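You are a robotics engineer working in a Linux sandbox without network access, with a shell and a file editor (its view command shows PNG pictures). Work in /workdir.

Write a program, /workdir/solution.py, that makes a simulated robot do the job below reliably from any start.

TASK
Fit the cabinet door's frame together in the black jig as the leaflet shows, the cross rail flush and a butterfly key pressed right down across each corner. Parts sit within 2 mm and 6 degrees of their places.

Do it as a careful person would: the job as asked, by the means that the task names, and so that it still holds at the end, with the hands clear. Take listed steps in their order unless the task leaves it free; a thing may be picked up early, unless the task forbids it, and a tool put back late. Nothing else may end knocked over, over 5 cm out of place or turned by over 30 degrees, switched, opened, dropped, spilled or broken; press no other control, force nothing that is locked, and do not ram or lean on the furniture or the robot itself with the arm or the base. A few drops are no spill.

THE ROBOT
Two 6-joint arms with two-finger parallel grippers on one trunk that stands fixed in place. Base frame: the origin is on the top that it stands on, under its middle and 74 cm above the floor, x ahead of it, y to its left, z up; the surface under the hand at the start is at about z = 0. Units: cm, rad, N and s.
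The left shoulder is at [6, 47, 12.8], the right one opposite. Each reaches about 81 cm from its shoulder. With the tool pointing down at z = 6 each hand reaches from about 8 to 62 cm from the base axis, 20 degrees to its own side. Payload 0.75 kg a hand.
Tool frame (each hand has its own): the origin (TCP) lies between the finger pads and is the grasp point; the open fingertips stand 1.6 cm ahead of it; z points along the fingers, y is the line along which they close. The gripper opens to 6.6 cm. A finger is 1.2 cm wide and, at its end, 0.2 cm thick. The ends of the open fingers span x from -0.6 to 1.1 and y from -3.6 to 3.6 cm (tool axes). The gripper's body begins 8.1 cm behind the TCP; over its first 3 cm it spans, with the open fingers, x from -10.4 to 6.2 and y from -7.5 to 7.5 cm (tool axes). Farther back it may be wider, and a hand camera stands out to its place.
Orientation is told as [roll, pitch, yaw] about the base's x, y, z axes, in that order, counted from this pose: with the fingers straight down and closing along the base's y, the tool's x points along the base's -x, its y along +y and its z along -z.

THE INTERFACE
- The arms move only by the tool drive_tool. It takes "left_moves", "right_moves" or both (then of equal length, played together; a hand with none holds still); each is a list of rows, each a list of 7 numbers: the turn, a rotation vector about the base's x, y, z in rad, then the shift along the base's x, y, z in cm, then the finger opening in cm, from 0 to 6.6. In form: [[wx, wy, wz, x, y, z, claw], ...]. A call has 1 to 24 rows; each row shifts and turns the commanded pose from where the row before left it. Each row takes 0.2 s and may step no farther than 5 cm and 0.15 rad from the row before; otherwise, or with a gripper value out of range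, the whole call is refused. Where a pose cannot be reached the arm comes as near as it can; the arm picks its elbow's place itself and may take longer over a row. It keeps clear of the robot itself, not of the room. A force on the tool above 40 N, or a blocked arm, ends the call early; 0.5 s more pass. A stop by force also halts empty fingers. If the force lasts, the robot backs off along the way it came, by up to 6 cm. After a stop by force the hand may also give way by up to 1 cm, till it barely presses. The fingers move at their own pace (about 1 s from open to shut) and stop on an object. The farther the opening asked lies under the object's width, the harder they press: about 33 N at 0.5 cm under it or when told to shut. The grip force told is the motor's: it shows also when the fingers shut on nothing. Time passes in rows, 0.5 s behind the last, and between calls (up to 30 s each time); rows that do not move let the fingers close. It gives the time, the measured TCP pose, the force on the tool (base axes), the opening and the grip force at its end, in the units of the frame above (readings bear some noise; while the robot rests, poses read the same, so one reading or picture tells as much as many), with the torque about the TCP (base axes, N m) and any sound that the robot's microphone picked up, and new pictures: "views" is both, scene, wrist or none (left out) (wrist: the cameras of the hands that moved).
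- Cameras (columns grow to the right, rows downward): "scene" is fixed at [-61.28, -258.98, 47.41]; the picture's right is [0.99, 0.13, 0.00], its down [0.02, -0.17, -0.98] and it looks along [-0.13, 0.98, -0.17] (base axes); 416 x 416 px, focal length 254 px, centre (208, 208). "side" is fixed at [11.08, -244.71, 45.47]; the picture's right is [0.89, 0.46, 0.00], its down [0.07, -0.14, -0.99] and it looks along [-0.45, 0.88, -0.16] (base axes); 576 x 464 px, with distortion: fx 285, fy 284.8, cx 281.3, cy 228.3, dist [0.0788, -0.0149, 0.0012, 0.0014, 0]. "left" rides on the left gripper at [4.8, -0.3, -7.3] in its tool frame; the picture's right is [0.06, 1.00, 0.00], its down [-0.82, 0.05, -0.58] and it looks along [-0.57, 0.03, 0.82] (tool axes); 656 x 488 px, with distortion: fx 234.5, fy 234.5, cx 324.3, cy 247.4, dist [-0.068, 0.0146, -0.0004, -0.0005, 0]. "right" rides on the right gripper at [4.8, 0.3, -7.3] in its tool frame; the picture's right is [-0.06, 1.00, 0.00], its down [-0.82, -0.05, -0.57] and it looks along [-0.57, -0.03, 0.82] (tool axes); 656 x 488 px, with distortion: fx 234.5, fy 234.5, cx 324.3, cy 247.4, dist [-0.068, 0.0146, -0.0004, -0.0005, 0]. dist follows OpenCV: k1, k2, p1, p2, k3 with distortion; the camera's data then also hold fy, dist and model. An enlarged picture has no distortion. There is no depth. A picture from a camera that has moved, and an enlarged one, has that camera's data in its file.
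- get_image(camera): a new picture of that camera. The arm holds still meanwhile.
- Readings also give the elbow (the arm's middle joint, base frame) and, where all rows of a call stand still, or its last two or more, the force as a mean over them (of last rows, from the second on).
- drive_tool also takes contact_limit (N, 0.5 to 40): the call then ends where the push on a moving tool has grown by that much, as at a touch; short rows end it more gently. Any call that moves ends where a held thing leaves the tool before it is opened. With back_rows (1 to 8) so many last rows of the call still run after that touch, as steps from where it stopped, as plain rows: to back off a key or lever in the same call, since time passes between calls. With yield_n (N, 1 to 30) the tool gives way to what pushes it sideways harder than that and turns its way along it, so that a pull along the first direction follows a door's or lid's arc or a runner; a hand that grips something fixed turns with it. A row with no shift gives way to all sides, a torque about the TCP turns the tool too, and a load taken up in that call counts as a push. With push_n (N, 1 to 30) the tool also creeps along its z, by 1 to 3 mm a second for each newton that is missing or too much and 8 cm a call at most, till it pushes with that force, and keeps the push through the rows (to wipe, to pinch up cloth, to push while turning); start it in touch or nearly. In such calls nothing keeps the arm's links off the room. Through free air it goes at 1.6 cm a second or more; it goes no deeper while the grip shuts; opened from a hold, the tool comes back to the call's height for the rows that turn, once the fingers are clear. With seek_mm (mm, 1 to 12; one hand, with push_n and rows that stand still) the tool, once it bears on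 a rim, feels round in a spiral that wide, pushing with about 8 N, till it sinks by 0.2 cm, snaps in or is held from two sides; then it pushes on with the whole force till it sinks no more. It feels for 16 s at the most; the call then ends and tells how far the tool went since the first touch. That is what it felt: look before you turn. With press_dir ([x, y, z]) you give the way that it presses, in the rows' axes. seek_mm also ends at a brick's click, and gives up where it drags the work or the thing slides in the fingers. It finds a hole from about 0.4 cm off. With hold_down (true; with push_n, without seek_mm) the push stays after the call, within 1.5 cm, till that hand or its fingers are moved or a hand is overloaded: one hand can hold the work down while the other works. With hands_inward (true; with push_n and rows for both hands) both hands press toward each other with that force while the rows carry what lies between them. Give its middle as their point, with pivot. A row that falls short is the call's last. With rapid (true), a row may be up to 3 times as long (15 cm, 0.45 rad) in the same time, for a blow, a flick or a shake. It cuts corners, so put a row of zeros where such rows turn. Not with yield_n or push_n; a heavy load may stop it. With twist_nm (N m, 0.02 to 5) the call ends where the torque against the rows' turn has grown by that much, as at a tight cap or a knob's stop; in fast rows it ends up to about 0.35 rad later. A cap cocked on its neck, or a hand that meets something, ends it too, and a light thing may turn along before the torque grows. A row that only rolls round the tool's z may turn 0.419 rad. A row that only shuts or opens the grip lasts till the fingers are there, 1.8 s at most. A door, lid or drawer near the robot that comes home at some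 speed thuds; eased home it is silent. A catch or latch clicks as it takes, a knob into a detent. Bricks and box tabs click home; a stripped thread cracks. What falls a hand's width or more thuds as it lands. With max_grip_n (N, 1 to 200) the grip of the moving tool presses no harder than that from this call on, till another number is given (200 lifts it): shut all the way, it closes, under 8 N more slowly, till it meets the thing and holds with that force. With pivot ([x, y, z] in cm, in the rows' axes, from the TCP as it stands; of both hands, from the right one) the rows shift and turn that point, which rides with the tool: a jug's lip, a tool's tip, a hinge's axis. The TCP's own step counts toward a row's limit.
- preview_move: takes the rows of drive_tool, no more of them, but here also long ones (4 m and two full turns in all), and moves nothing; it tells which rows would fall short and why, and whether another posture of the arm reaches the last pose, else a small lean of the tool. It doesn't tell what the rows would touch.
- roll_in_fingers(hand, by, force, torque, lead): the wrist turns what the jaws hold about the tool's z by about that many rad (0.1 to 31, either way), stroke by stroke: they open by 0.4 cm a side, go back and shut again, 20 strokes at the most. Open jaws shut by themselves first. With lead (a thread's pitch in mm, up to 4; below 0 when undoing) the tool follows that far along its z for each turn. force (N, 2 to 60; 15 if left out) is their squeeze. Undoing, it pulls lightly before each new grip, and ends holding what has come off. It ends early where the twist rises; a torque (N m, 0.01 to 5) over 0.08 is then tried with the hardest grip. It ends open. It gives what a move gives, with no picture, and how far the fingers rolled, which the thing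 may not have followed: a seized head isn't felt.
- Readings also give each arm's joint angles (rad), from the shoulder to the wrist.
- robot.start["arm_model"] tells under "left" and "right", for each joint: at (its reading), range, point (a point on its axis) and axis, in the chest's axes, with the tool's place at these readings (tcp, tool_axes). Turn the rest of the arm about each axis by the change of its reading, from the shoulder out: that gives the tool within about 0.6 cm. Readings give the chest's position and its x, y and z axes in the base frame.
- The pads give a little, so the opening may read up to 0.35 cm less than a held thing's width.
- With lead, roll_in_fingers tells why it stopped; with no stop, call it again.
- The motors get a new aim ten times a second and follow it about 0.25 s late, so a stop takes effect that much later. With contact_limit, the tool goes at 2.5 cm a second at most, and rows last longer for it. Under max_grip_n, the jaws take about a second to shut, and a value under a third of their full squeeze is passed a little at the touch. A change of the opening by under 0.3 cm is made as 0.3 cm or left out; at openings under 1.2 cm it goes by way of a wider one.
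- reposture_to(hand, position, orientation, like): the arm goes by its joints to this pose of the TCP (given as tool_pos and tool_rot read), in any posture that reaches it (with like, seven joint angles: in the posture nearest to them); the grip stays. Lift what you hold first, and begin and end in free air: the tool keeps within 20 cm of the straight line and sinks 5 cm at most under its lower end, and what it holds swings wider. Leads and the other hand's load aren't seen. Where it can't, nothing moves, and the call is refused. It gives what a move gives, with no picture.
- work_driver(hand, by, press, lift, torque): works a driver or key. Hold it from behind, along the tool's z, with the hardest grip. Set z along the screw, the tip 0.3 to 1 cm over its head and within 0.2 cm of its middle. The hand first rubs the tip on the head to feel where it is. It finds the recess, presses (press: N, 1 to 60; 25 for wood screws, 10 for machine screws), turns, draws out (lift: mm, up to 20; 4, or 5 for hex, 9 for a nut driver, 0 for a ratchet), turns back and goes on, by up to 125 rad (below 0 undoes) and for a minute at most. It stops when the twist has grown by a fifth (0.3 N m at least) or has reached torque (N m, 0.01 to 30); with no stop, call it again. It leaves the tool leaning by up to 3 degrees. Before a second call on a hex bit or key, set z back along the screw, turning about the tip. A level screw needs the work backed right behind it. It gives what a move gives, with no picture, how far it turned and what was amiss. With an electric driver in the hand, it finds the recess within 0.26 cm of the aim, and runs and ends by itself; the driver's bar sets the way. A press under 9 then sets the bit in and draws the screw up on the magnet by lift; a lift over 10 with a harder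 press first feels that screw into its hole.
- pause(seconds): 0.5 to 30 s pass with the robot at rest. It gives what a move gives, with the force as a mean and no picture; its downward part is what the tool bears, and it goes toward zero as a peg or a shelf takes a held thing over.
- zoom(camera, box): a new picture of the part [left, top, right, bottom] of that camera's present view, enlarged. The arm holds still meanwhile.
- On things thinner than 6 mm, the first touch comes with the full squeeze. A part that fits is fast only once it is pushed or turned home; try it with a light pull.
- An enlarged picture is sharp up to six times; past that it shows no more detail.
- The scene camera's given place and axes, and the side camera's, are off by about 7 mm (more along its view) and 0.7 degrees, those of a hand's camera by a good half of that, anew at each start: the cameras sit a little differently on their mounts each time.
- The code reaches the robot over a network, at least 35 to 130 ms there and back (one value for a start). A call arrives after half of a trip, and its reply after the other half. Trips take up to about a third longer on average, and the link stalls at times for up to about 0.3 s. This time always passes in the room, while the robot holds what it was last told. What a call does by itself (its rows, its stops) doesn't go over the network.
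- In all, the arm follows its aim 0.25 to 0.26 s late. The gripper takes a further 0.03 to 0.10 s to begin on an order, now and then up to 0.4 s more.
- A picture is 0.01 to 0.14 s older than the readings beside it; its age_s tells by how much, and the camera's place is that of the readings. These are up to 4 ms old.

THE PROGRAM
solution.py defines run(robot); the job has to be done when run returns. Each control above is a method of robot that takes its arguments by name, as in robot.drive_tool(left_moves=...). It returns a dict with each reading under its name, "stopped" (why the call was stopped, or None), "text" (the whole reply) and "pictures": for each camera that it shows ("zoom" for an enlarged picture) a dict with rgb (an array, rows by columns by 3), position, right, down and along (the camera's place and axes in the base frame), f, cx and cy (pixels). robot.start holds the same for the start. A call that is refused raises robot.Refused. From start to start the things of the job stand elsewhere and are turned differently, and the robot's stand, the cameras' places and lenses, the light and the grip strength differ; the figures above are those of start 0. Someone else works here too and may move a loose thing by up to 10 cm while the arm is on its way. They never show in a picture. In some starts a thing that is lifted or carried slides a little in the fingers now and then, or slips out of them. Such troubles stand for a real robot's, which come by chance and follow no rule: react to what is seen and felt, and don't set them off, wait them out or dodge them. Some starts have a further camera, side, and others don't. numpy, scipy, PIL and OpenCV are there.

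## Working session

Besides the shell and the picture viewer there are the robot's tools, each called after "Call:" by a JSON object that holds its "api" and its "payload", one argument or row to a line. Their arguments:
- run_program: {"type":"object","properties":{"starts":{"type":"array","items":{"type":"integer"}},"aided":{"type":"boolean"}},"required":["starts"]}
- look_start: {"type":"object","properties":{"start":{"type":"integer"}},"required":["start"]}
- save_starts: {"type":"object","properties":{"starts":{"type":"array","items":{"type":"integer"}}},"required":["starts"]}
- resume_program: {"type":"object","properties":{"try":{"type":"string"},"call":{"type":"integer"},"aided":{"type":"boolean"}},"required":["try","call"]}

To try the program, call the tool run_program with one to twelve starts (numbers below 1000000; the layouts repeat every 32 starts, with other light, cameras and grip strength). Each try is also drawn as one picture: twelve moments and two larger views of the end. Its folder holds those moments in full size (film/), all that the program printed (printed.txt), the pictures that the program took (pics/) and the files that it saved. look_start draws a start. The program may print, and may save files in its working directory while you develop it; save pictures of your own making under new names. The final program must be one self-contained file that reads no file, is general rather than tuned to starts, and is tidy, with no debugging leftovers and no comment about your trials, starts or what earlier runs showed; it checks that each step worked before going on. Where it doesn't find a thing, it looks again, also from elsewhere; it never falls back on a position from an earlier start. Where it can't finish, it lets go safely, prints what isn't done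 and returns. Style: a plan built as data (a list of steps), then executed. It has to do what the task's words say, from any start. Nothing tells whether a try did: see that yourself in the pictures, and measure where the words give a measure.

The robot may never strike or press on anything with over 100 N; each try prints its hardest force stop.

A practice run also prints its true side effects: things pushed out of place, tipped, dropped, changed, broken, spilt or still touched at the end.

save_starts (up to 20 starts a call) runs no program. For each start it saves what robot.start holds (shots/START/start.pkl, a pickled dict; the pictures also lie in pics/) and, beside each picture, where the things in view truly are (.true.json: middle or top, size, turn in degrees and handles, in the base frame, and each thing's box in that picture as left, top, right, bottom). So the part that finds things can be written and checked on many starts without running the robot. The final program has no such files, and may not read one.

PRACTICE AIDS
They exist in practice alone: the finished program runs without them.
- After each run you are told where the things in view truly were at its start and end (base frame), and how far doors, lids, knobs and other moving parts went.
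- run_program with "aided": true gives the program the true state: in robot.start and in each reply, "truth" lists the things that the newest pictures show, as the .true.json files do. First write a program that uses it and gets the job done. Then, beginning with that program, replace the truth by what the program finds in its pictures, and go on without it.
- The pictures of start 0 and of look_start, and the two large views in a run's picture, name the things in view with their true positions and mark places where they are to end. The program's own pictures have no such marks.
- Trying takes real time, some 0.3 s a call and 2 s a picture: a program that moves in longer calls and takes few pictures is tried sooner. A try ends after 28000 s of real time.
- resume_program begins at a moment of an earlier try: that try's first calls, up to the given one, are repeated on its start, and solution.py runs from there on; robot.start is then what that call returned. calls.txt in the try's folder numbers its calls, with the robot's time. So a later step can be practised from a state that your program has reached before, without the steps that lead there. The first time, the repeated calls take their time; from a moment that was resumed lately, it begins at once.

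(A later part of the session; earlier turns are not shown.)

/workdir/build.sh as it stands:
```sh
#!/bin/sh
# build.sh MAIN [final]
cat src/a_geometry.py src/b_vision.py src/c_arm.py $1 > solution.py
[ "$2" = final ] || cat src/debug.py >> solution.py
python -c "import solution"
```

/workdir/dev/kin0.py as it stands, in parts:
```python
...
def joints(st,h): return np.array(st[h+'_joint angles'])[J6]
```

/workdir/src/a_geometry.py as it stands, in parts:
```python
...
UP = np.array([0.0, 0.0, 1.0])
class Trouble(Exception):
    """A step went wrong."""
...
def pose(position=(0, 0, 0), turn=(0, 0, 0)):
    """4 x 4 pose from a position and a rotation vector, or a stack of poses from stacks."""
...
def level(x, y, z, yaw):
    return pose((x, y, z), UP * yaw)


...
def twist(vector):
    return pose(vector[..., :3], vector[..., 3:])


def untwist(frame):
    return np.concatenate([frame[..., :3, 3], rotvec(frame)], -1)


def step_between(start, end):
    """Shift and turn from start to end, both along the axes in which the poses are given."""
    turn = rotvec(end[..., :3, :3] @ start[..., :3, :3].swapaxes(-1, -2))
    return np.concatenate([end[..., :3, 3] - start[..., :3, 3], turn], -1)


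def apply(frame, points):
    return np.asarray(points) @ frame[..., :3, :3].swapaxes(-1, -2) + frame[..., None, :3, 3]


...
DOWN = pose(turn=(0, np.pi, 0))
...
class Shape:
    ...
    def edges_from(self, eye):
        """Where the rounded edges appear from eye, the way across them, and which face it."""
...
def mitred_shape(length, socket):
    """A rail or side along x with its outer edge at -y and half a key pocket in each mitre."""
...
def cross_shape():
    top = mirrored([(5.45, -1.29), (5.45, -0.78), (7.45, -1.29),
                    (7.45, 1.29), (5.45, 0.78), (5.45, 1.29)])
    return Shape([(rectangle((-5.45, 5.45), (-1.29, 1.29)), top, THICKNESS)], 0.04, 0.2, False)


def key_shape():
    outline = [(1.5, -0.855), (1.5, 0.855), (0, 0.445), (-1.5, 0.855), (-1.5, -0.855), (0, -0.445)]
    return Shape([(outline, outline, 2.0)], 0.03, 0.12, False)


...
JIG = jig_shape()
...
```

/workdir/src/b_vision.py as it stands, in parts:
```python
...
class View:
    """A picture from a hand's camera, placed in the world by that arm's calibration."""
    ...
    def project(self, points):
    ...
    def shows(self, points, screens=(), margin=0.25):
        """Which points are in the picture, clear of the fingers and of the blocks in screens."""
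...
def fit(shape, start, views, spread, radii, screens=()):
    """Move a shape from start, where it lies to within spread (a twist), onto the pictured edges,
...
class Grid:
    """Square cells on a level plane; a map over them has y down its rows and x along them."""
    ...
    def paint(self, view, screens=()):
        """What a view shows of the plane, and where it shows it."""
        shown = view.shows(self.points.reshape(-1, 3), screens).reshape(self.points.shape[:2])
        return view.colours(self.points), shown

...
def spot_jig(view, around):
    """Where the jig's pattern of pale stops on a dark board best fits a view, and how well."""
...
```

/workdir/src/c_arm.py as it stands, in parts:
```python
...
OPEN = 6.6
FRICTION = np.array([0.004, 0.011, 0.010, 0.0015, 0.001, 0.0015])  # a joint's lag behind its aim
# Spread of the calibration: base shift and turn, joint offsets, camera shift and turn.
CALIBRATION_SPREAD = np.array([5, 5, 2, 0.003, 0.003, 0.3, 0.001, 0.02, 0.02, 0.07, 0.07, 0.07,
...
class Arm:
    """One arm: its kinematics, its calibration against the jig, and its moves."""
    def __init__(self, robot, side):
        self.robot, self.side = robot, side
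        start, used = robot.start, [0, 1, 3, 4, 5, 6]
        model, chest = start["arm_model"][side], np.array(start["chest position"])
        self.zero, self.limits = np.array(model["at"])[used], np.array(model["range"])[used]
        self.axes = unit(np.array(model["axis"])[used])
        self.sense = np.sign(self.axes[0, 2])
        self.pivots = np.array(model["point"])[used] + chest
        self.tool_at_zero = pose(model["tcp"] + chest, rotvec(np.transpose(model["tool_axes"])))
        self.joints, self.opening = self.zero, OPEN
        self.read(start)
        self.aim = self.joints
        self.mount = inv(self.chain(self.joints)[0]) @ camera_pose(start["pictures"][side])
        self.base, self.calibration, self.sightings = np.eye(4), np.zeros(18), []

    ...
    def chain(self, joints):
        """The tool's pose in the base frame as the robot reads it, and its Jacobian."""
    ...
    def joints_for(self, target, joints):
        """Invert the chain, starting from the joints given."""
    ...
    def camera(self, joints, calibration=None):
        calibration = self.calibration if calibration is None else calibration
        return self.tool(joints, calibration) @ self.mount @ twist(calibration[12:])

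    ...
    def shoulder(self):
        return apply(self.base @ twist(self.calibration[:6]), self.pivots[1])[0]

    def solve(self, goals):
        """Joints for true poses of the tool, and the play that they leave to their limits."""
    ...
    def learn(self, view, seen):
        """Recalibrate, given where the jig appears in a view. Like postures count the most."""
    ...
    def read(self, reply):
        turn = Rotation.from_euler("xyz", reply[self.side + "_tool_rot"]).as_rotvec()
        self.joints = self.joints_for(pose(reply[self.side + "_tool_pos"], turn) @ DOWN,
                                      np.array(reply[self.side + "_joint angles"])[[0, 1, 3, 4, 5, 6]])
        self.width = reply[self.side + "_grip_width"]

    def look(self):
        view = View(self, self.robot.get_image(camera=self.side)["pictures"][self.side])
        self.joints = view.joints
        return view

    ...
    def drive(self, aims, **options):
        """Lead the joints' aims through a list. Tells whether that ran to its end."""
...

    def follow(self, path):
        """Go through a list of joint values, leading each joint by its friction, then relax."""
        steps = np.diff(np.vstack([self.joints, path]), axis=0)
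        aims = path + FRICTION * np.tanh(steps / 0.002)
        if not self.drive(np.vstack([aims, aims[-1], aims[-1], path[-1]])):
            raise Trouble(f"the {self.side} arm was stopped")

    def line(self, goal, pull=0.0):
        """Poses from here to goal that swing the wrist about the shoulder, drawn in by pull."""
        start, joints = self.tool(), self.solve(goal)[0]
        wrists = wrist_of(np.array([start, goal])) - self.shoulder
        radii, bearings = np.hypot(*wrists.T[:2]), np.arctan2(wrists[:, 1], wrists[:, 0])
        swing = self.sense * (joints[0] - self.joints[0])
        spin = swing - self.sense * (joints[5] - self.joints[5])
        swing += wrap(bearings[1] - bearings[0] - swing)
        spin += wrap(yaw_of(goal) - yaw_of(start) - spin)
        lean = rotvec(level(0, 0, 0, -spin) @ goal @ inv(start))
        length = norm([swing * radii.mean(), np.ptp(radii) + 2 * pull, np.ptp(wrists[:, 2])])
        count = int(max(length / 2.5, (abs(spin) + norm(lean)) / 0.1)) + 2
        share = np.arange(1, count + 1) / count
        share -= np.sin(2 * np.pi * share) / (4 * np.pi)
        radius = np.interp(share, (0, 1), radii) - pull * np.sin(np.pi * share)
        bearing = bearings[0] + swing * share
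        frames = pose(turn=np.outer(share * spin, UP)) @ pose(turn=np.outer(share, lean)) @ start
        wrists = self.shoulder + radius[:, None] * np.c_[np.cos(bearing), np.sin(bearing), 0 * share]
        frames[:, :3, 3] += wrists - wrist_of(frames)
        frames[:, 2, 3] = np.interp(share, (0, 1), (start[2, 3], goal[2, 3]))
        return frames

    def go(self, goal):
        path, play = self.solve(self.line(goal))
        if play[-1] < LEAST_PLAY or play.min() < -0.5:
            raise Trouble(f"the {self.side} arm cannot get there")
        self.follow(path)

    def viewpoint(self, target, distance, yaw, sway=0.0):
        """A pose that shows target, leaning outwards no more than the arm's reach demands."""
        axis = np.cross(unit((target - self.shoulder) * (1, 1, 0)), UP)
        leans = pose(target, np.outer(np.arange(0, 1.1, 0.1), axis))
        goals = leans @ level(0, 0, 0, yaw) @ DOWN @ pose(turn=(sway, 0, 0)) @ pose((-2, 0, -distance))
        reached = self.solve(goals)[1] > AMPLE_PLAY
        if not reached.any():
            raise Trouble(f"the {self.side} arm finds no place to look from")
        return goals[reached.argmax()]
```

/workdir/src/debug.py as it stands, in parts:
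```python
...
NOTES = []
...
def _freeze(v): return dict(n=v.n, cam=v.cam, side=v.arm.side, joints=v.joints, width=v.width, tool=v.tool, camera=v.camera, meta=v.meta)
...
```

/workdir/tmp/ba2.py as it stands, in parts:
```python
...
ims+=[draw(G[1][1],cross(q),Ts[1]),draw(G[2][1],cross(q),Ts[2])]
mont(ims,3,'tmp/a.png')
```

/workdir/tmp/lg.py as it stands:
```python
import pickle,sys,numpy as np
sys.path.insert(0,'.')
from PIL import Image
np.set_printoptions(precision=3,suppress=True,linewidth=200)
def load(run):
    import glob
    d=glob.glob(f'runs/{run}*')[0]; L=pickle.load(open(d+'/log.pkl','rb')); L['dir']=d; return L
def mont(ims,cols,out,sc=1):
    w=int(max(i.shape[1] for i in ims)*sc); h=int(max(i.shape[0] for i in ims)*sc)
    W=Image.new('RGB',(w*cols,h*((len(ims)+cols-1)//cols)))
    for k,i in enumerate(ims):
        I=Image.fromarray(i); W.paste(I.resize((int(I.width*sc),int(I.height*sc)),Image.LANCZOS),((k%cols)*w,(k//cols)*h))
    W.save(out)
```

```bash
cd /workdir; python - <<'E'
s=open('src/c_arm.py').read()
s=s.replace('''FRICTION = np.array([0.004, 0.011, 0.010, 0.0015, 0.001, 0.0015])  # a joint's lag behind its aim
''','''FRICTION = np.array([0.004, 0.011, 0.009, 0.002, 0.002, 0.002])  # a joint's lag behind its aim
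''')
s=s.replace('''        self.aim = self.joints
        self.mount''','''        self.aim, self.friction = self.joints, FRICTION
        self.mount''')
a=s.index('    def follow('); b=s.index('    def line(')
s=s[:a]+'''    def follow(self, path):
        """Go through free air along a list of joint values, leading each joint by its friction.
        Where the joints end tells anew where their aims lie and how much they stick."""
        before = np.vstack([self.joints, path])[max(0, len(path) - 3)]
        steps = np.diff(np.vstack([self.joints, path]), axis=0)
        aims = path + self.friction * np.tanh(steps / 0.002)
        if not self.drive(np.vstack([aims, aims[-1]])):
            raise Trouble(f"the {self.side} arm was stopped")
        moved = self.joints - before
        way = np.sign(moved) * (abs(moved) > 0.0015)
        lag = self.aim - self.joints
        surprise = lag - np.where(way, way * self.friction, np.clip(lag, -self.friction, self.friction))
        self.aim = self.aim - 0.6 * surprise
        if len(path) == 1:
            self.friction = np.clip(self.friction + 0.12 * way * surprise, FRICTION / 3, FRICTION * 2)

    def towards(self, goal):
        """Joints for a nearby goal. The wrist makes up for steps too small for the sticky joints."""
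        tool, jacobian = self.chain(self.joints + self.calibration[6:12])
        error = step_between(tool, inv(self.base @ twist(self.calibration[:6])) @ goal)
        step = np.linalg.solve(jacobian, error)
        step[:3] *= abs(step[:3]) > 0.0025
        level_part = jacobian[[0, 1, 5]]
        step[3:] = np.linalg.solve(level_part[:, 3:], error[[0, 1, 5]] - level_part[:, :3] @ step[:3])
        return self.joints + step

    def miss(self, goal, lever):
        """How far the tool is from a goal: sideways, lever away from it included, and in height."""
        error = step_between(self.tool(), goal)
        return np.hypot(norm(error[:2]), lever * error[5]), abs(error[2])

    def settle(self, goal, sideways, height=0.2, lever=3.0, tries=12):
        for _ in range(tries):
            if (np.array(self.miss(goal, lever)) < (sideways, height)).all():
                return True
            self.follow(self.towards(goal)[None])
        return False

'''+s[b:]
open('src/c_arm.py','w').write(s)
E
cat > tmp/e3.py <<'E'
def run(robot):
    a=Arm(robot,'right'); l=Arm(robot,'left'); rng=np.random.default_rng(1)
    l.go(pose(l.pivots[1]) @ level(0, 0, 0, .8) @ pose((27, 0, 19)) @ DOWN)
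    for P in ((30,-25,12,0.3),(38,-3,10,-.8),(25,-35,10,1.2)):
        g0=level(*P)@DOWN; a.go(g0); print('arrive',step_between(a.tool(),g0)*[10,10,10,1000,1000,1000])
        for k in range(4):
            g=pose(rng.uniform(-.5,.5,3))@g0; out=[]
            for i in range(7):
                a.follow(a.towards(g)[None]); out.append(a.miss(g,5))
            print('side',np.array(out)[:,0]*10,'z',np.array(out)[:,1]*10,'fr',a.friction*1000)
        out=[]
        for i in range(10):
            g=pose((0,0,-.2))@g; a.follow(a.towards(g)[None]); out.append(step_between(a.tool(),g)*[10,10,10,1000,1000,1000])
        print(np.array(out).T.round(1))
E
./build.sh tmp/e3.py
```

```text
(no output)
```

Call:
{"api": "run_program", "payload": {
  "starts": [3],
  "aided": true
}}

```text
start 3: the program ran to its end; ended at 126 s after 119 calls; force stops 0; side effects: none; picture: runs/013_start3/film.png
truly, at the start (base frame, cm): long maple rail middle [31.5, 21.5, 0.9], turned 0.0 degrees; long maple rail middle [38.6, 28.5, 0.9], turned 1.0 degrees; short maple side middle [31.4, -23.0, 0.9], turned -1.0 degrees; short maple side middle [19.3, -29.5, 0.9], turned 179.0 degrees; walnut cross rail middle [32.7, 43.0, 0.9], turned 77.0 degrees; walnut butterfly key middle [28.7, -37.3, 1.0], turned -18.0 degrees; walnut butterfly key middle [33.1, -30.7, 1.0], turned 115.0 degrees; walnut butterfly key middle [47.4, -29.9, 1.0], turned -129.0 degrees; cabinet door leaflet middle [57.1, -1.7, 13.3], turned -92.0 degrees; new sanding sleeve middle [26.0, 48.5, 3.8], turned -90.0 degrees
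truly, at the end (base frame, cm): long maple rail middle [31.5, 21.5, 0.9], turned 0.0 degrees; long maple rail middle [38.6, 28.5, 0.9], turned 1.0 degrees; short maple side middle [31.4, -23.0, 0.9], turned -1.0 degrees; short maple side middle [19.3, -29.5, 0.9], turned 179.0 degrees; walnut cross rail middle [32.7, 43.0, 0.9], turned 77.0 degrees; walnut butterfly key middle [9.5, -18.3, 1.0], turned -148.0 degrees; walnut butterfly key middle [28.7, -37.3, 1.0], turned -18.0 degrees; walnut butterfly key middle [33.1, -30.7, 1.0], turned 115.0 degrees; walnut butterfly key middle [47.4, -29.9, 1.0], turned -129.0 degrees; spindle knob middle [33.0, 66.0, 18.7], turned -90.0 degrees; worn sanding sleeve middle [33.0, 66.0, 12.4], turned -90.0 degrees; new sanding sleeve middle [26.0, 48.5, 3.8], turned -90.0 degrees; blue scrap tray middle [29.0, 88.5, 1.8], turned -90.0 degrees
233] fr [3.824 9.922 9.427 2.06  0.667 1.696]
side [0.936 0.427 0.836 0.83  0.838 0.509 0.509] z [0.696 0.796 0.696 0.696 0.596 0.596 0.496] fr [3.639 9.922 9.424 1.866 0.868 1.715]
side [1.421 0.925 0.683 0.645 0.179 1.269 1.128] z [0.719 0.481 0.081 0.281 0.181 0.519 0.619] fr [3.844 7.617 7.224 1.717 1.154 1.522]
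[[-0.3 -0.1  0.3 -0.   0.3 -0.4 -0.   0.3 -0.3 -0.1]
 [-0.5 -0.2  0.3 -0.3 -0.4 -0.1  0.2 -0.7  0.8  1.1]
 [-0.3 -0.9 -0.4 -0.  -0.8 -0.7 -0.3  0.5 -0.6  0.1]
 [ 0.9  0.6 -1.9 -3.8 -1.9 -0.   4.3 -2.9  3.9 -0.1]
 [-2.9 -1.9 -0.6  2.  -0.6  0.  -3.9 -0.9  4.3  7.3]
 [-0.   0.   0.  -0.   0.  -2.   3.   3.   3.   4. ]]
arrive [-0.7   -0.7    6.7   24.797  4.7   -8.853]
side [1.263 0.278 1.029 0.43  0.401 0.499 0.25 ] z [5.332 7.732 2.732 0.032 0.368 2.168 2.168] fr [3.844 9.967 5.308 0.667 0.667 0.667]
side [3.12  0.372 0.481 0.769 0.816 0.78  0.7  ] z [2.531 1.069 1.869 0.631 0.631 0.531 0.631] fr [4.439 8.646 3.    0.667 0.689 1.041]
side [0.819 0.739 0.402 0.247 1.379 0.756 0.255] z [1.104 0.796 1.504 1.404 2.404 1.104 0.804] fr [4.186 7.388 3.    0.667 0.667 0.667]
side [1.275 0.295 0.216 0.271 0.186 0.984 0.761] z [1.693 1.393 1.493 0.207 1.193 1.093 0.993] fr [4.186 6.666 4.009 0.667 0.667 0.667]
[[ 0.3  0.   0.4 -0.6 -0.1 -0.1  0.7 -0.3 -0.1  1.1]
 [ 0.7  0.1  0.6 -0.5 -0.  -0.   1.  -0.2  0.3  0.1]
 [ 2.3  2.6  0.5 -0.4  0.5 -1.4  1.2 -0.8 -1.7 -3.5]
 [ 2.8  1.4  3.5 -3.5 -1.4 -1.4  1.4 -4.9 -2.8 -2.9]
 [-2.9 -1.4 -3.6  0.8  1.4  1.4 -1.4  2.2  0.  -5.6]
 [-1.  -1.  -1.  -1.  -1.  -1.   1.   1.   1.   3. ]]
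arrive [ -1.3    -2.1   -12.6    -5.339 -40.883   8.199]
side [1.219 0.196 0.402 0.414 0.521 0.49  0.325] z [4.788 0.888 0.212 1.088 1.088 0.988 0.888] fr [4.122 5.251 7.041 2.03  3.277 0.667]
side [1.079 0.958 0.306 0.398 0.398 0.732 0.299] z [1.199 1.001 0.101 0.101 0.101 0.101 0.101] fr [2.101 5.385 7.028 0.667 1.959 0.667]
side [1.233 0.921 0.391 0.391 0.366 0.366 0.871] z [0.165 0.165 0.135 0.135 0.135 0.135 0.035] fr [1.553 5.414 7.028 0.667 1.299 0.667]
side [2.06  0.743 0.509 0.272 0.272 0.272 0.409] z [1.873 0.127 0.427 0.427 0.527 0.527 0.227] fr [2.283 4.349 6.109 0.667 0.714 1.176]
[[-0.4 -0.7  0.3  0.8  0.9 -0.9  0.4  0.2 -0.3 -0.6]
 [-0.5 -0.5 -0.1  0.2 -0.7 -1.1  1.   0.6  0.1 -1. ]
 [-1.4 -0.1 -1.3  0.6  0.3 -1.8  0.6  1.1 -0.5 -0.6]
 [-1.   2.6  2.8  2.6  2.3 -3.  -3.  -0.7 -0.7 -1.1]
 [ 5.7  1.1 -1.1  1.1 -5.2  3.3  3.3 -1.9 -1.9  2.6]
 [ 1.   1.   1.  -1.   1.   1.   1.   1.  -1.  -1. ]]
calls 119 real 40 s, cpu 1 s
```

```bash
cd /workdir; cat >> tmp/lg.py <<'E'
def thaw(S,L,d):
    v=S.View.__new__(S.View); import cv2
    v.rgb=np.array(Image.open('%s/pics/%03d_%s.png'%(L['dir'],d['n'],d['cam'])).convert('RGB'))
    m=d['meta']; v.image=cv2.GaussianBlur(v.rgb.astype(np.float32),(0,0),.7); v.focal=m['f']; v.centre=np.array([m['cx'],m['cy']])-.5
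    v.distortion=m.get('dist',np.zeros(5)); v.width=d['width']; v.tool=d['tool']; v.camera=d['camera']; v.eye=v.camera[:3,3]; v.joints=d['joints']; v.n=d['n']
    return v
def truths(L):
    th={}
    for r in [L['start']]+[r for _,_,r in L['log']]:
        t=r.get('truth')
        if not t: continue
        for x in (t['things'] if isinstance(t,dict) and 'things' in t else t): th[(x['name'],tuple(x['centre']))]=x
    return list(th.values())
def draw(S,v,shape,frame,screens=(),im=None,col=(0,255,0)):
    import cv2
    im=v.rgb.copy() if im is None else im
    p,a,f=shape.edges_from(S.apply(S.inv(frame),v.eye)[0]); P=S.apply(frame,p[f]); P=P[v.shows(P,screens)]
    for u in v.project(P): cv2.circle(im,tuple(np.round(u*16).astype(int)),12,col,-1,cv2.LINE_AA,4)
    return im
E
./build.sh tmp/e1.py; cat > tmp/t2.py <<'E'
import sys; sys.path[:0]=['tmp']
from lg import *; import solution as S, cv2
ims=[]
for run in ('012_start0','012_start2'):
    L=load(run); print(L['log'][-3][2].get('truth'))
    V=[thaw(S,L,d) for n in L['notes'] if n[0]=='survey' for d in n[3]]
    g=S.Grid((-42,-60),(35,75),S.TABLE_Z+1.8,.2)
    acc=0; W=0
    for v in V:
        c,s=g.paint(v); d=g.points-v.eye; w=s*(abs(d[...,2])/S.norm(d,axis=2))**12
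        acc=acc+c*w[...,None]; W=W+w
    ims.append(np.clip(acc/np.maximum(W,1e-9)[...,None],0,255).astype(np.uint8).swapaxes(0,1)[::-1,::-1])
mont(ims,1,'tmp/a.png',1.8)
mont([v.rgb[::-1,::-1] for v in V],5,'tmp/b.png',.6)
E
python tmp/t2.py
```

```text
[{'name': 'long maple rail', 'centre': [34.6, 17.5, 0.9], 'size': [25.8, 4.0, 1.8], 'yaw': 175.0, 'tilt': 0, 'foot_top_z': [0.0, 1.8]}, {'name': 'long maple rail', 'centre': [37.6, 25.2, 0.9], 'size': [25.8, 4.0, 1.8], 'yaw': 1.0, 'tilt': 0, 'foot_top_z': [0.0, 1.8]}, {'name': 'short maple side', 'centre': [28.0, -26.0, 0.9], 'size': [18.8, 4.0, 1.8], 'yaw': -5.0, 'tilt': 0, 'foot_top_z': [0.0, 1.8]}, {'name': 'short maple side', 'centre': [39.4, -33.7, 0.9], 'size': [18.8, 4.0, 1.8], 'yaw': 172.0, 'tilt': 0, 'foot_top_z': [0.0, 1.8]}, {'name': 'walnut cross rail', 'centre': [28.7, 37.5, 0.9], 'size': [14.9, 2.6, 1.8], 'yaw': 178.0, 'tilt': 0, 'foot_top_z': [0.0, 1.8]}, {'name': 'walnut butterfly key', 'centre': [25.3, -38.2, 1.0], 'size': [3.0, 1.7, 2.0], 'yaw': 110.0, 'tilt': 0, 'foot_top_z': [0.0, 2.0]}, {'name': 'walnut butterfly key', 'centre': [22.2, -44.6, 1.0], 'size': [3.0, 1.7, 2.0], 'yaw': 51.0, 'tilt': 0, 'foot_top_z': [0.0, 2.0]}, {'name': 'walnut butterfly key', 'centre': [35.6, -47.4, 1.0], 'size': [3.0, 1.7, 2.0], 'yaw': 120.0, 'tilt': 0, 'foot_top_z': [0.0, 2.0]}, {'name': 'walnut butterfly key', 'centre': [43.2, -39.6, 1.0], 'size': [3.0, 1.7, 2.0], 'yaw': 5.0, 'tilt': 0, 'foot_top_z': [0.0, 2.0]}, {'name': 'spindle knob', 'centre': [38.0, 61.0, 18.7], 'size': [4.1, 3.6, 2.2], 'yaw': -90.0, 'tilt': 0, 'foot_top_z': [17.6, 19.8]}, {'name': 'clamping washer', 'centre': [38.0, 61.0, 17.0], 'size': [4.4, 4.4, 1.2], 'yaw': -90.0, 'tilt': 0, 'foot_top_z': [16.4, 17.6]}, {'name': 'worn sanding sleeve', 'centre':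 [38.0, 61.0, 12.4], 'size': [4.4, 4.4, 7.6], 'yaw': -90.0, 'tilt': 0, 'foot_top_z': [8.6, 16.2]}, {'name': 'cabinet door leaflet', 'centre': [62.0, -3.3, 13.3], 'size': [42.0, 19.3, 26.5], 'yaw': -89.0, 'tilt': 0, 'foot_top_z': [0.0, 26.5]}, {'name': 'blue scrap tray', 'centre': [34.0, 83.5, 1.8], 'size': [13.0, 16.0, 3.5], 'yaw': -90.0, 'tilt': 0, 'foot_top_z': [0.0, 3.5]}, {'name': 'new sanding sleeve', 'centre': [31.0, 43.5, 3.8], 'size': [4.4, 4.4, 7.6], 'yaw': -90.0, 'tilt': 0, 'foot_top_z': [0.0, 7.6]}, {'name': 'sanding machine leaflet', 'centre': [62.4, 82.5, 13.3], 'size': [42.0, 19.3, 26.5], 'yaw': -90.0, 'tilt': 0, 'foot_top_z': [0.0, 26.5]}]Traceback (most recent call last):
  File "/workdir/tmp/t2.py", line 6, in <module>
    V=[thaw(S,L,d) for n in L['notes'] if n[0]=='survey' for d in n[3]]
       ~~~~^^^^^^^
  File "/workdir/tmp/lg.py", line 16, in thaw
    v.rgb=np.array(Image.open('%s/pics/%03d_%s.png'%(L['dir'],d['n'],d['cam'])).convert('RGB'))
                   ~~~~~~~~~~^^^^^^^^^^^^^^^^^^^^^^^^^^^^^^^^^^^^^^^^^^^^^^^^^^
    fp = builtins.open(filename, "rb")
FileNotFoundError: [Errno 2] No such file or directory: 'runs/012_start0/pics/026_left.png'
```

View /workdir/tmp/a.png

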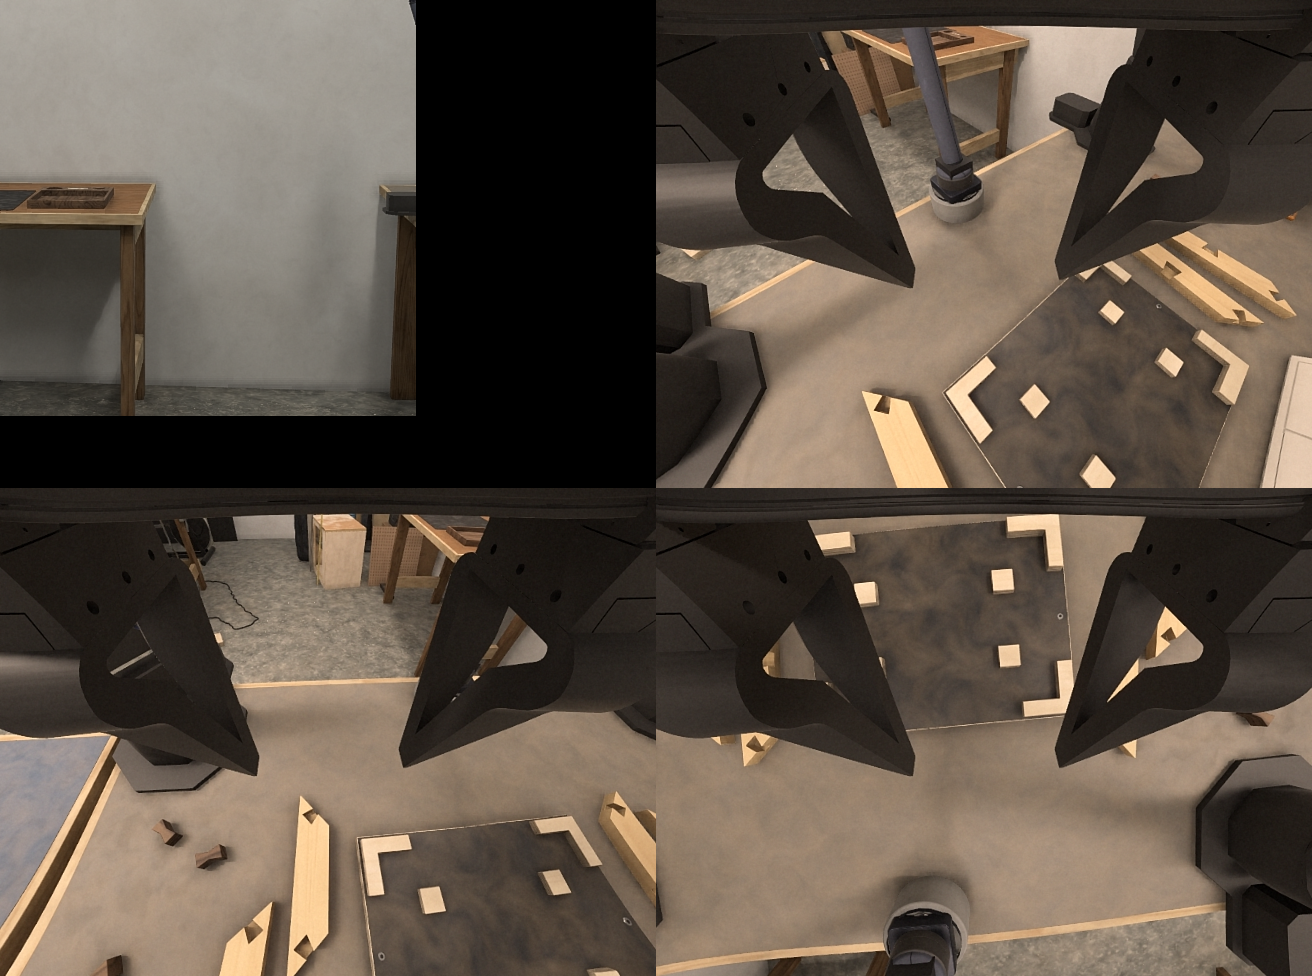

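```bash
cd /workdir; ls runs/012_start0/pics | tr '\n' ' '; grep -n get_image runs/012_start0/calls.txt | head -20
```

```text
000_left.json 000_left.png 000_right.json 000_right.png 000_scene.json 000_scene.png 000_side.json 000_side.png 011_left.json 011_left.png 013_left.json 013_left.png 016_left.json 016_left.png 018_left.json 018_left.png 021_left.json 021_left.png 023_left.json 023_left.png 027_left.json 027_left.png 030_left.json 030_left.png 033_left.json 033_left.png 035_left.json 035_left.png 038_left.json 038_left.png 040_left.json 040_left.png 043_left.json 043_left.png 045_left.json 045_left.png 048_left.json 048_left.png 050_left.json 050_left.png 053_left.json 053_left.png 055_left.json 055_left.png 070_right.json 070_right.png 072_right.json 072_right.png 075_right.json 075_right.png 077_right.json 077_right.png 081_right.json 081_right.png 083_right.json 083_right.png 086_right.json 086_right.png 088_right.json 088_right.png 090_right.json 090_right.png 093_right.json 093_right.png 095_right.json 095_right.png 097_right.json 097_right.png 100_right.json 100_right.png 102_right.json 102_right.png 104_right.json 104_right.png 107_right.json 107_right.png 7:7 22.6 s get_image
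9:9 24.9 s get_image
11:11 27.0 s get_image
13:13 29.4 s get_image
15:15 32.7 s get_image
17:17 36.4 s get_image
20:20 44.2 s get_image
22:22 47.7 s get_image
24:24 52.8 s get_image
26:26 55.9 s get_image
28:28 58.5 s get_image
30:30 60.9 s get_image
32:32 64.1 s get_image
34:34 66.8 s get_image
36:36 69.2 s get_image
38:38 72.6 s get_image
40:40 75.5 s get_image
42:42 78.1 s get_image
53:53 107.4 s get_image
55:55 110.0 s get_image
```

```bash
cd /workdir; python - <<'E'
s=open('tmp/lg.py').read()
s=s.replace("L['dir']=d; return L","""L['dir']=d
    fs=[f for f in sorted(glob.glob(d+'/pics/*.png'),key=lambda f:int(f.split('/')[-1].split('_')[0])) if '/000_' not in f]
    ns=[i+1 for i,(n,kw,r) in enumerate(L['log']) if r['pictures']]; L['file']=dict(zip(ns[::-1],fs[::-1])); return L""")
s=s.replace("'%s/pics/%03d_%s.png'%(L['dir'],d['n'],d['cam'])","L['file'][d['n']]")
open('tmp/lg.py','w').write(s)
E
sed -i "s/; print(L\['log'\]\[-3\]\[2\].get('truth'))//" tmp/t2.py; python tmp/t2.py
```

```text
(no output)
```

View /workdir/tmp/a.png

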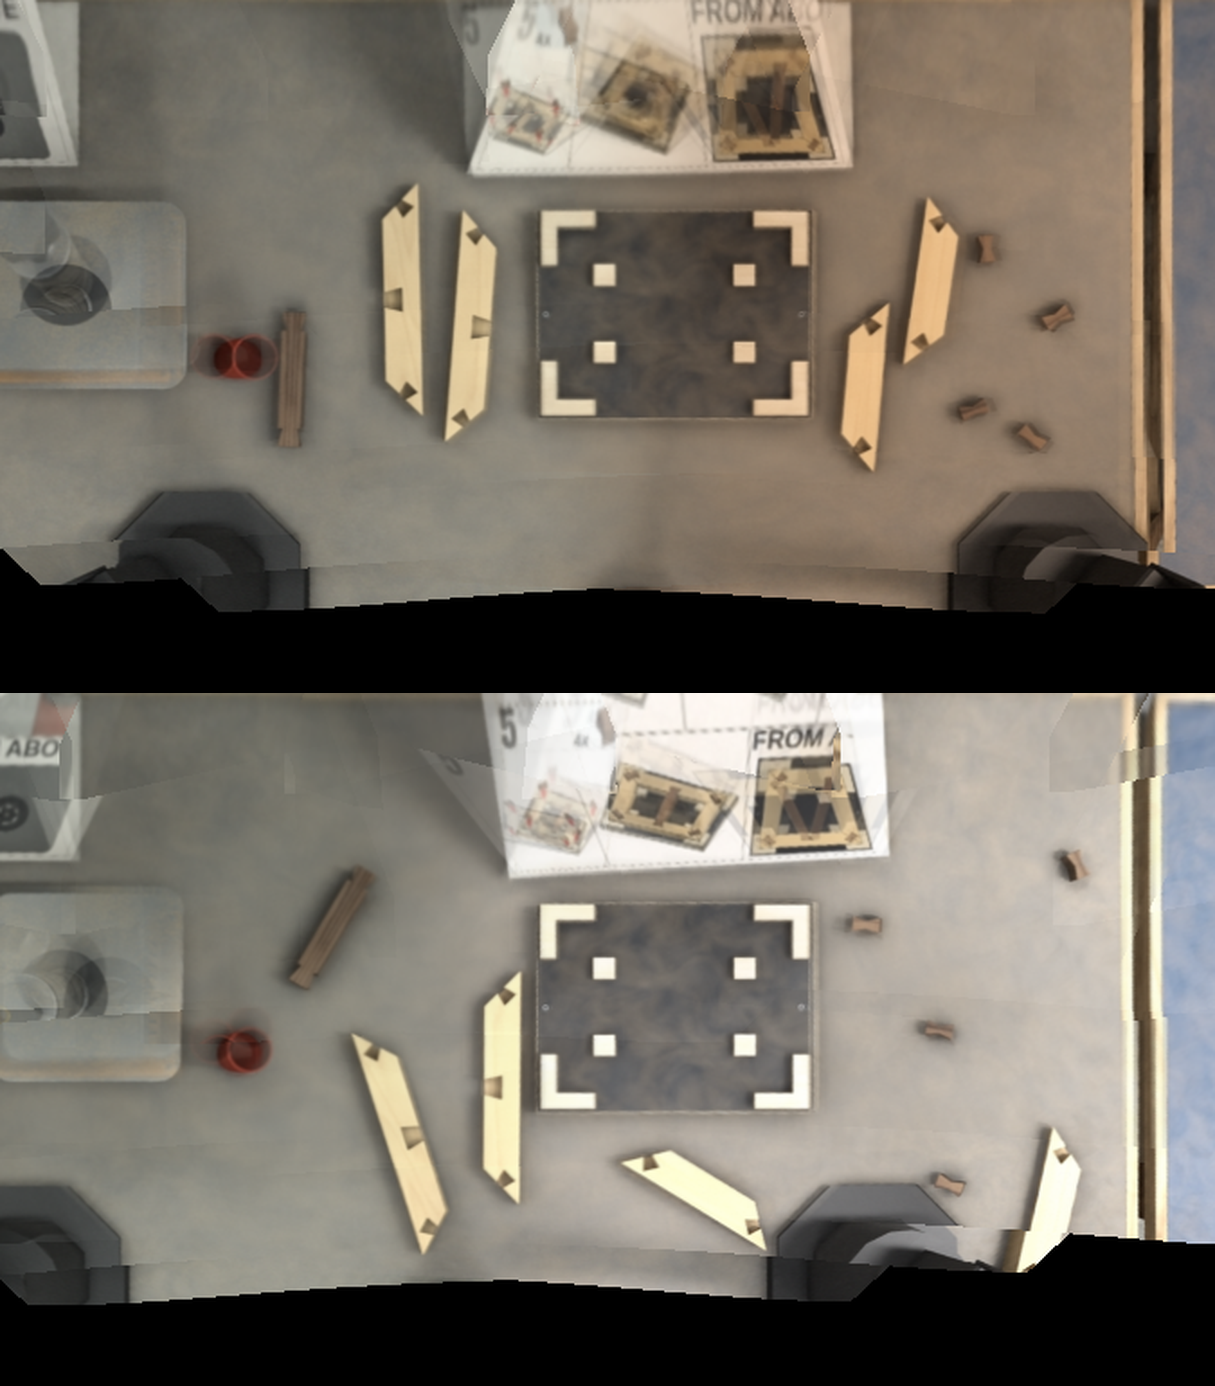

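```bash
cd /workdir; python - <<'E'
s=open('src/c_arm.py').read()
s=s.replace("self.aim, self.friction = self.joints, FRICTION\n","self.aim, self.sag, self.friction = self.joints, np.zeros(6), FRICTION\n")
a=s.index('    def follow('); b=s.index('    def towards(')
s=s[:a]+'''    def take_command(self):
        """Give the arm a pose outright, so that the aim which rows count from is known."""
        raised = pose(UP) @ self.chain(self.joints)[0]
        angles = Rotation.from_matrix((raised @ DOWN)[:3, :3]).as_euler("xyz")
        self.read(self.robot.reposture_to(hand=self.side, position=raised[:3, 3].tolist(),
                                          orientation=angles.tolist(),
                                          like=np.insert(self.joints, 2, 0).tolist()))
        self.aim = self.joints_for(raised, self.joints)

    def follow(self, path, free=True):
        """Go along a list of joint values, leading each joint by its sag and its friction. In
        free air, where the joints end up tells more about both."""
        trail = np.vstack([self.joints, path])
        lead = np.tanh(np.diff(trail, axis=0) / 0.002)
        aims = path + self.sag + self.friction * lead
        if not self.drive(np.vstack([aims, aims[-1]])):
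            raise Trouble(f"the {self.side} arm was stopped")
        if free:
            way = np.round(lead[-1]) * ((self.joints - trail[-2]) * lead[-1] > 0.001)
            lag = self.aim - self.sag - self.joints
            surprise = lag - np.where(way, way * self.friction,
                                      np.clip(lag, -self.friction, self.friction))
            self.sag = self.sag + 0.6 * surprise
            if len(path) == 1:
                self.friction = np.clip(self.friction + 0.1 * way * surprise,
                                        FRICTION / 2, FRICTION * 1.6)

'''+s[b:]
s=s.replace('''    def viewpoint(self, target, distance, yaw, sway=0.0):
        """A pose that shows target, leaning outwards no more than the arm's reach demands."""''','''    def viewpoint(self, target, distance, turn):
        """A pose, turned from straight down, that shows target. It leans outwards no more than
        the arm's reach demands."""''')
s=s.replace("goals = leans @ level(0, 0, 0, yaw) @ DOWN @ pose(turn=(sway, 0, 0)) @ pose((-2, 0, -distance))","goals = leans @ pose(turn=turn) @ DOWN @ pose((-2, 0, -distance))")
open('src/c_arm.py','w').write(s)
E
cat > tmp/e1.py <<'E'
RAIL, SIDE, CROSS, KEY = mitred_shape(26, True), mitred_shape(19, False), cross_shape(), key_shape()
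def park(arm):
    s = 1 if arm.side == 'left' else -1
    here = arm.tool(); z = arm.shoulder[2] + 18
    if here[2, 3] < z - 2:
        up = here.copy(); up[2, 3] = z
        if arm.solve(up)[1] > .02: arm.go(up)
    arm.go(arm.base @ twist(arm.calibration[:6]) @ pose(arm.pivots[1]) @ level(0, 0, 0, s * .8) @ pose((27, 0, 19)) @ DOWN)

def run(robot):
    arms = [Arm(robot, s) for s in ('left', 'right')]
    for a in arms: a.take_command(); print(a.side, (a.aim-a.joints)*1000); park(a)
    for a in arms:
        s = 1 if a.side == 'left' else -1
        if a is arms[0]:
            target = np.array([32, 0., 2.3])
            for k in range(3):
                a.go(a.viewpoint(target, 30, (0,0,0))); v = a.look()
                sc, J = spot_jig(v, target); print('spot', sc, untwist(J))
                off = norm(J[:2, 3] - target[:2]); target[:2] = J[:2, 3]
                if off < 10: break
            for b in arms: b.base = inv(J)
        for k, (d, turn) in enumerate([(29, (0,0,0)), (22, (-.25,0,.7)), (24, (0,0,1.5)), (16,(0,0,0)), (22, (.25,0,-.7)), (24, (0,0,-1.5))]):
            g=a.viewpoint(np.array([-1., 0, 1]), d, turn); a.go(g); v = a.look(); e=step_between(a.tool(),g)
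            J = np.eye(4)
            if k == 0:
                sc, J = spot_jig(v, np.array([0, 0, 1.1])); print('spot', sc, untwist(J))
            f = fit(JIG, J, [v], [3, 3, 3, .1, .1, .1], (2.5, 1.8, 1.2, .8, .5, .3, .2, .1))
            print(a.side, 'jig', untwist(f.frame), round(f.score, 2), f.count, 'arr', e, 'sag', (a.sag*1000).round())
            if f.score > .5: a.learn(v, f)
        print(a.side, 'cal', a.calibration)
        B = a.base @ twist(a.calibration[:6]); print('jig in base', untwist(inv(B)))
        views = []
        for x, y in [(49, 8), (29, 8), (10, 12), (10, 28), (29, 33), (49, 33), (49, 60), (29, 60), (10, 66)]:
            a.go(a.viewpoint(apply(B, [x, s * y, 0.])[0], 31, (0,.3*(x<15),0))); views.append(a.look())
        NOTES.append(('survey', a.side, B, [_freeze(v) for v in views]))
        park(a)
E
./build.sh tmp/e1.py
```

```text
(no output)
```

Call:
{"api": "run_program", "payload": {
  "starts": [16],
  "aided": true
}}

```text
start 16: the program ran to its end; ended at 121 s after 74 calls; force stops 0; side effects: none; picture: runs/014_start16/film.png
truly, at the start (base frame, cm): long maple rail middle [30.5, 20.4, 0.9], turned 0.0 degrees; long maple rail middle [27.0, 27.1, 0.9], turned 2.0 degrees; short maple side middle [13.9, -7.2, 0.9], turned -83.0 degrees; short maple side middle [3.2, -27.5, 0.9], turned -23.0 degrees; walnut cross rail middle [26.7, 41.4, 0.9], turned -171.0 degrees; walnut butterfly key middle [37.1, -25.3, 1.0], turned -66.0 degrees; walnut butterfly key middle [42.0, -32.9, 1.0], turned -44.0 degrees; walnut butterfly key middle [37.0, -41.0, 1.0], turned -162.0 degrees; cabinet door leaflet middle [55.8, -5.0, 13.3], turned -92.0 degrees; new sanding sleeve middle [26.0, 48.5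, 3.8], turned -90.0 degrees
truly, at the end (base frame, cm): long maple rail middle [30.5, 20.4, 0.9], turned 0.0 degrees; long maple rail middle [27.0, 27.1, 0.9], turned 2.0 degrees; short maple side middle [13.9, -7.2, 0.9], turned -83.0 degrees; short maple side middle [3.2, -27.5, 0.9], turned -23.0 degrees; walnut cross rail middle [26.7, 41.4, 0.9], turned -171.0 degrees; walnut butterfly key middle [37.1, -25.3, 1.0], turned -66.0 degrees; walnut butterfly key middle [42.0, -32.9, 1.0], turned -44.0 degrees; walnut butterfly key middle [37.0, -41.0, 1.0], turned -162.0 degrees; spindle knob middle [33.0, 66.0, 18.7], turned -90.0 degrees; clamping washer middle [33.0, 66.0, 17.0], turned -90.0 degrees; worn sanding sleeve middle [33.0, 66.0, 12.4], turned -90.0 degrees; new sanding sleeve middle [26.0, 48.5, 3.8], turned -90.0 degrees; maple guide bar middle [24.5, -82.0, 0.9], turned 0.0 degrees; blue scrap tray middle [29.0, 88.5, 1.8], turned -90.0 degrees
left [  0.379  -6.511 -19.655   0.525   2.574   0.835]
right [  0.533  -5.823 -18.941   0.574   4.254   0.892]
spot 0.78219044 [31.4  3.   1.2  0.   0.   0. ]
spot 0.7664722 [0.2 0.2 0.  0.  0.  0. ]
left jig [ 0.573  0.076 -0.97   0.063  0.018  0.058] 0.76 608 arr [-0.171 -0.023  0.164 -0.007 -0.004 -0.001] sag [  2. -16. -10.  -1.  -2.   3.]
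left jig [-0.256  0.12  -0.004  0.003  0.001 -0.004] 0.77 510 arr [ 0.156 -0.006 -0.104  0.003 -0.001  0.008] sag [  1. -16. -11.  -1.  -3.   6.]
left jig [-0.155  0.172  0.045  0.002 -0.003  0.001] 0.67 424 arr [-0.126 -0.102  0.045 -0.001  0.    -0.004] sag [  2. -19.  -7.   0.  -5.   5.]
left jig [-0.054 -0.034 -0.025  0.001  0.001  0.   ] 0.78 383 arr [ 0.382  0.237  0.175 -0.002 -0.004 -0.006] sag [ -1. -21.  -7.  -1.  -5.  -2.]
left jig [ 0.009  0.023 -0.034  0.003  0.001 -0.   ] 0.77 515 arr [-0.104  0.132 -0.131  0.003  0.002 -0.007] sag [  0. -25.  -0.   0.  -6.  -5.]
left jig [-0.04  -0.073  0.001 -0.004 -0.004 -0.001] 0.8 426 arr [ 0.388 -0.002  0.139 -0.007  0.     0.002] sag [ -3. -24.  -5.   2.  -6.  -6.]
left cal [-0.275  3.216  0.03   0.    -0.     0.006  0.     0.001  0.     0.031 -0.06  -0.054 -0.05  -0.19  -0.422  0.002 -0.004 -0.001]
jig in base [31.673 -0.416  1.156 -0.     0.    -0.006]
spot 0.8550117 [-1.8 -2.2  0.   0.   0.   0. ]
right jig [-1.706 -2.491  0.454  0.021  0.033  0.056] 0.84 542 arr [ 0.004 -0.14   0.725  0.012 -0.008 -0.003] sag [ -3. -13. -11.   0.   3.  -3.]
right jig [-0.107  0.077 -0.095 -0.005  0.013  0.001] 0.85 515 arr [-0.154  0.052  0.123  0.002 -0.009  0.007] sag [  0. -16.  -7.  -4.  -0.  -4.]
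right jig [-0.048 -0.098 -0.019  0.003  0.002  0.001] 0.86 409 arr [-0.037  0.046  0.431  0.014 -0.003  0.001] sag [ -1. -18. -13.  -2.  -1.  -5.]
right jig [ 0.02  -0.008 -0.001  0.001 -0.     0.   ] 0.81 338 arr [-0.064 -0.055 -0.012 -0.007  0.001 -0.011] sag [  1. -16. -16.  -4.   3.   3.]
right jig [-0.003  0.012 -0.016  0.001 -0.001  0.   ] 0.84 510 arr [-0.056 -0.101 -0.115  0.001  0.001  0.001] sag [  2. -19.  -8.  -2.  -3.   4.]
right jig [ 0.001  0.002  0.007 -0.001 -0.002  0.   ] 0.67 419 arr [ 0.097 -0.045 -0.013 -0.002  0.004  0.002] sag [  1. -17. -10.  -1.  -2.   4.]
right cal [-0.643  3.165  0.005 -0.     0.     0.012  0.     0.009 -0.002 -0.057 -0.008  0.053 -0.068 -0.109  0.015  0.002 -0.004 -0.002]
jig in base [32.039 -0.548  1.204  0.    -0.    -0.012]
calls 74 real 61 s, cpu 3 s
```

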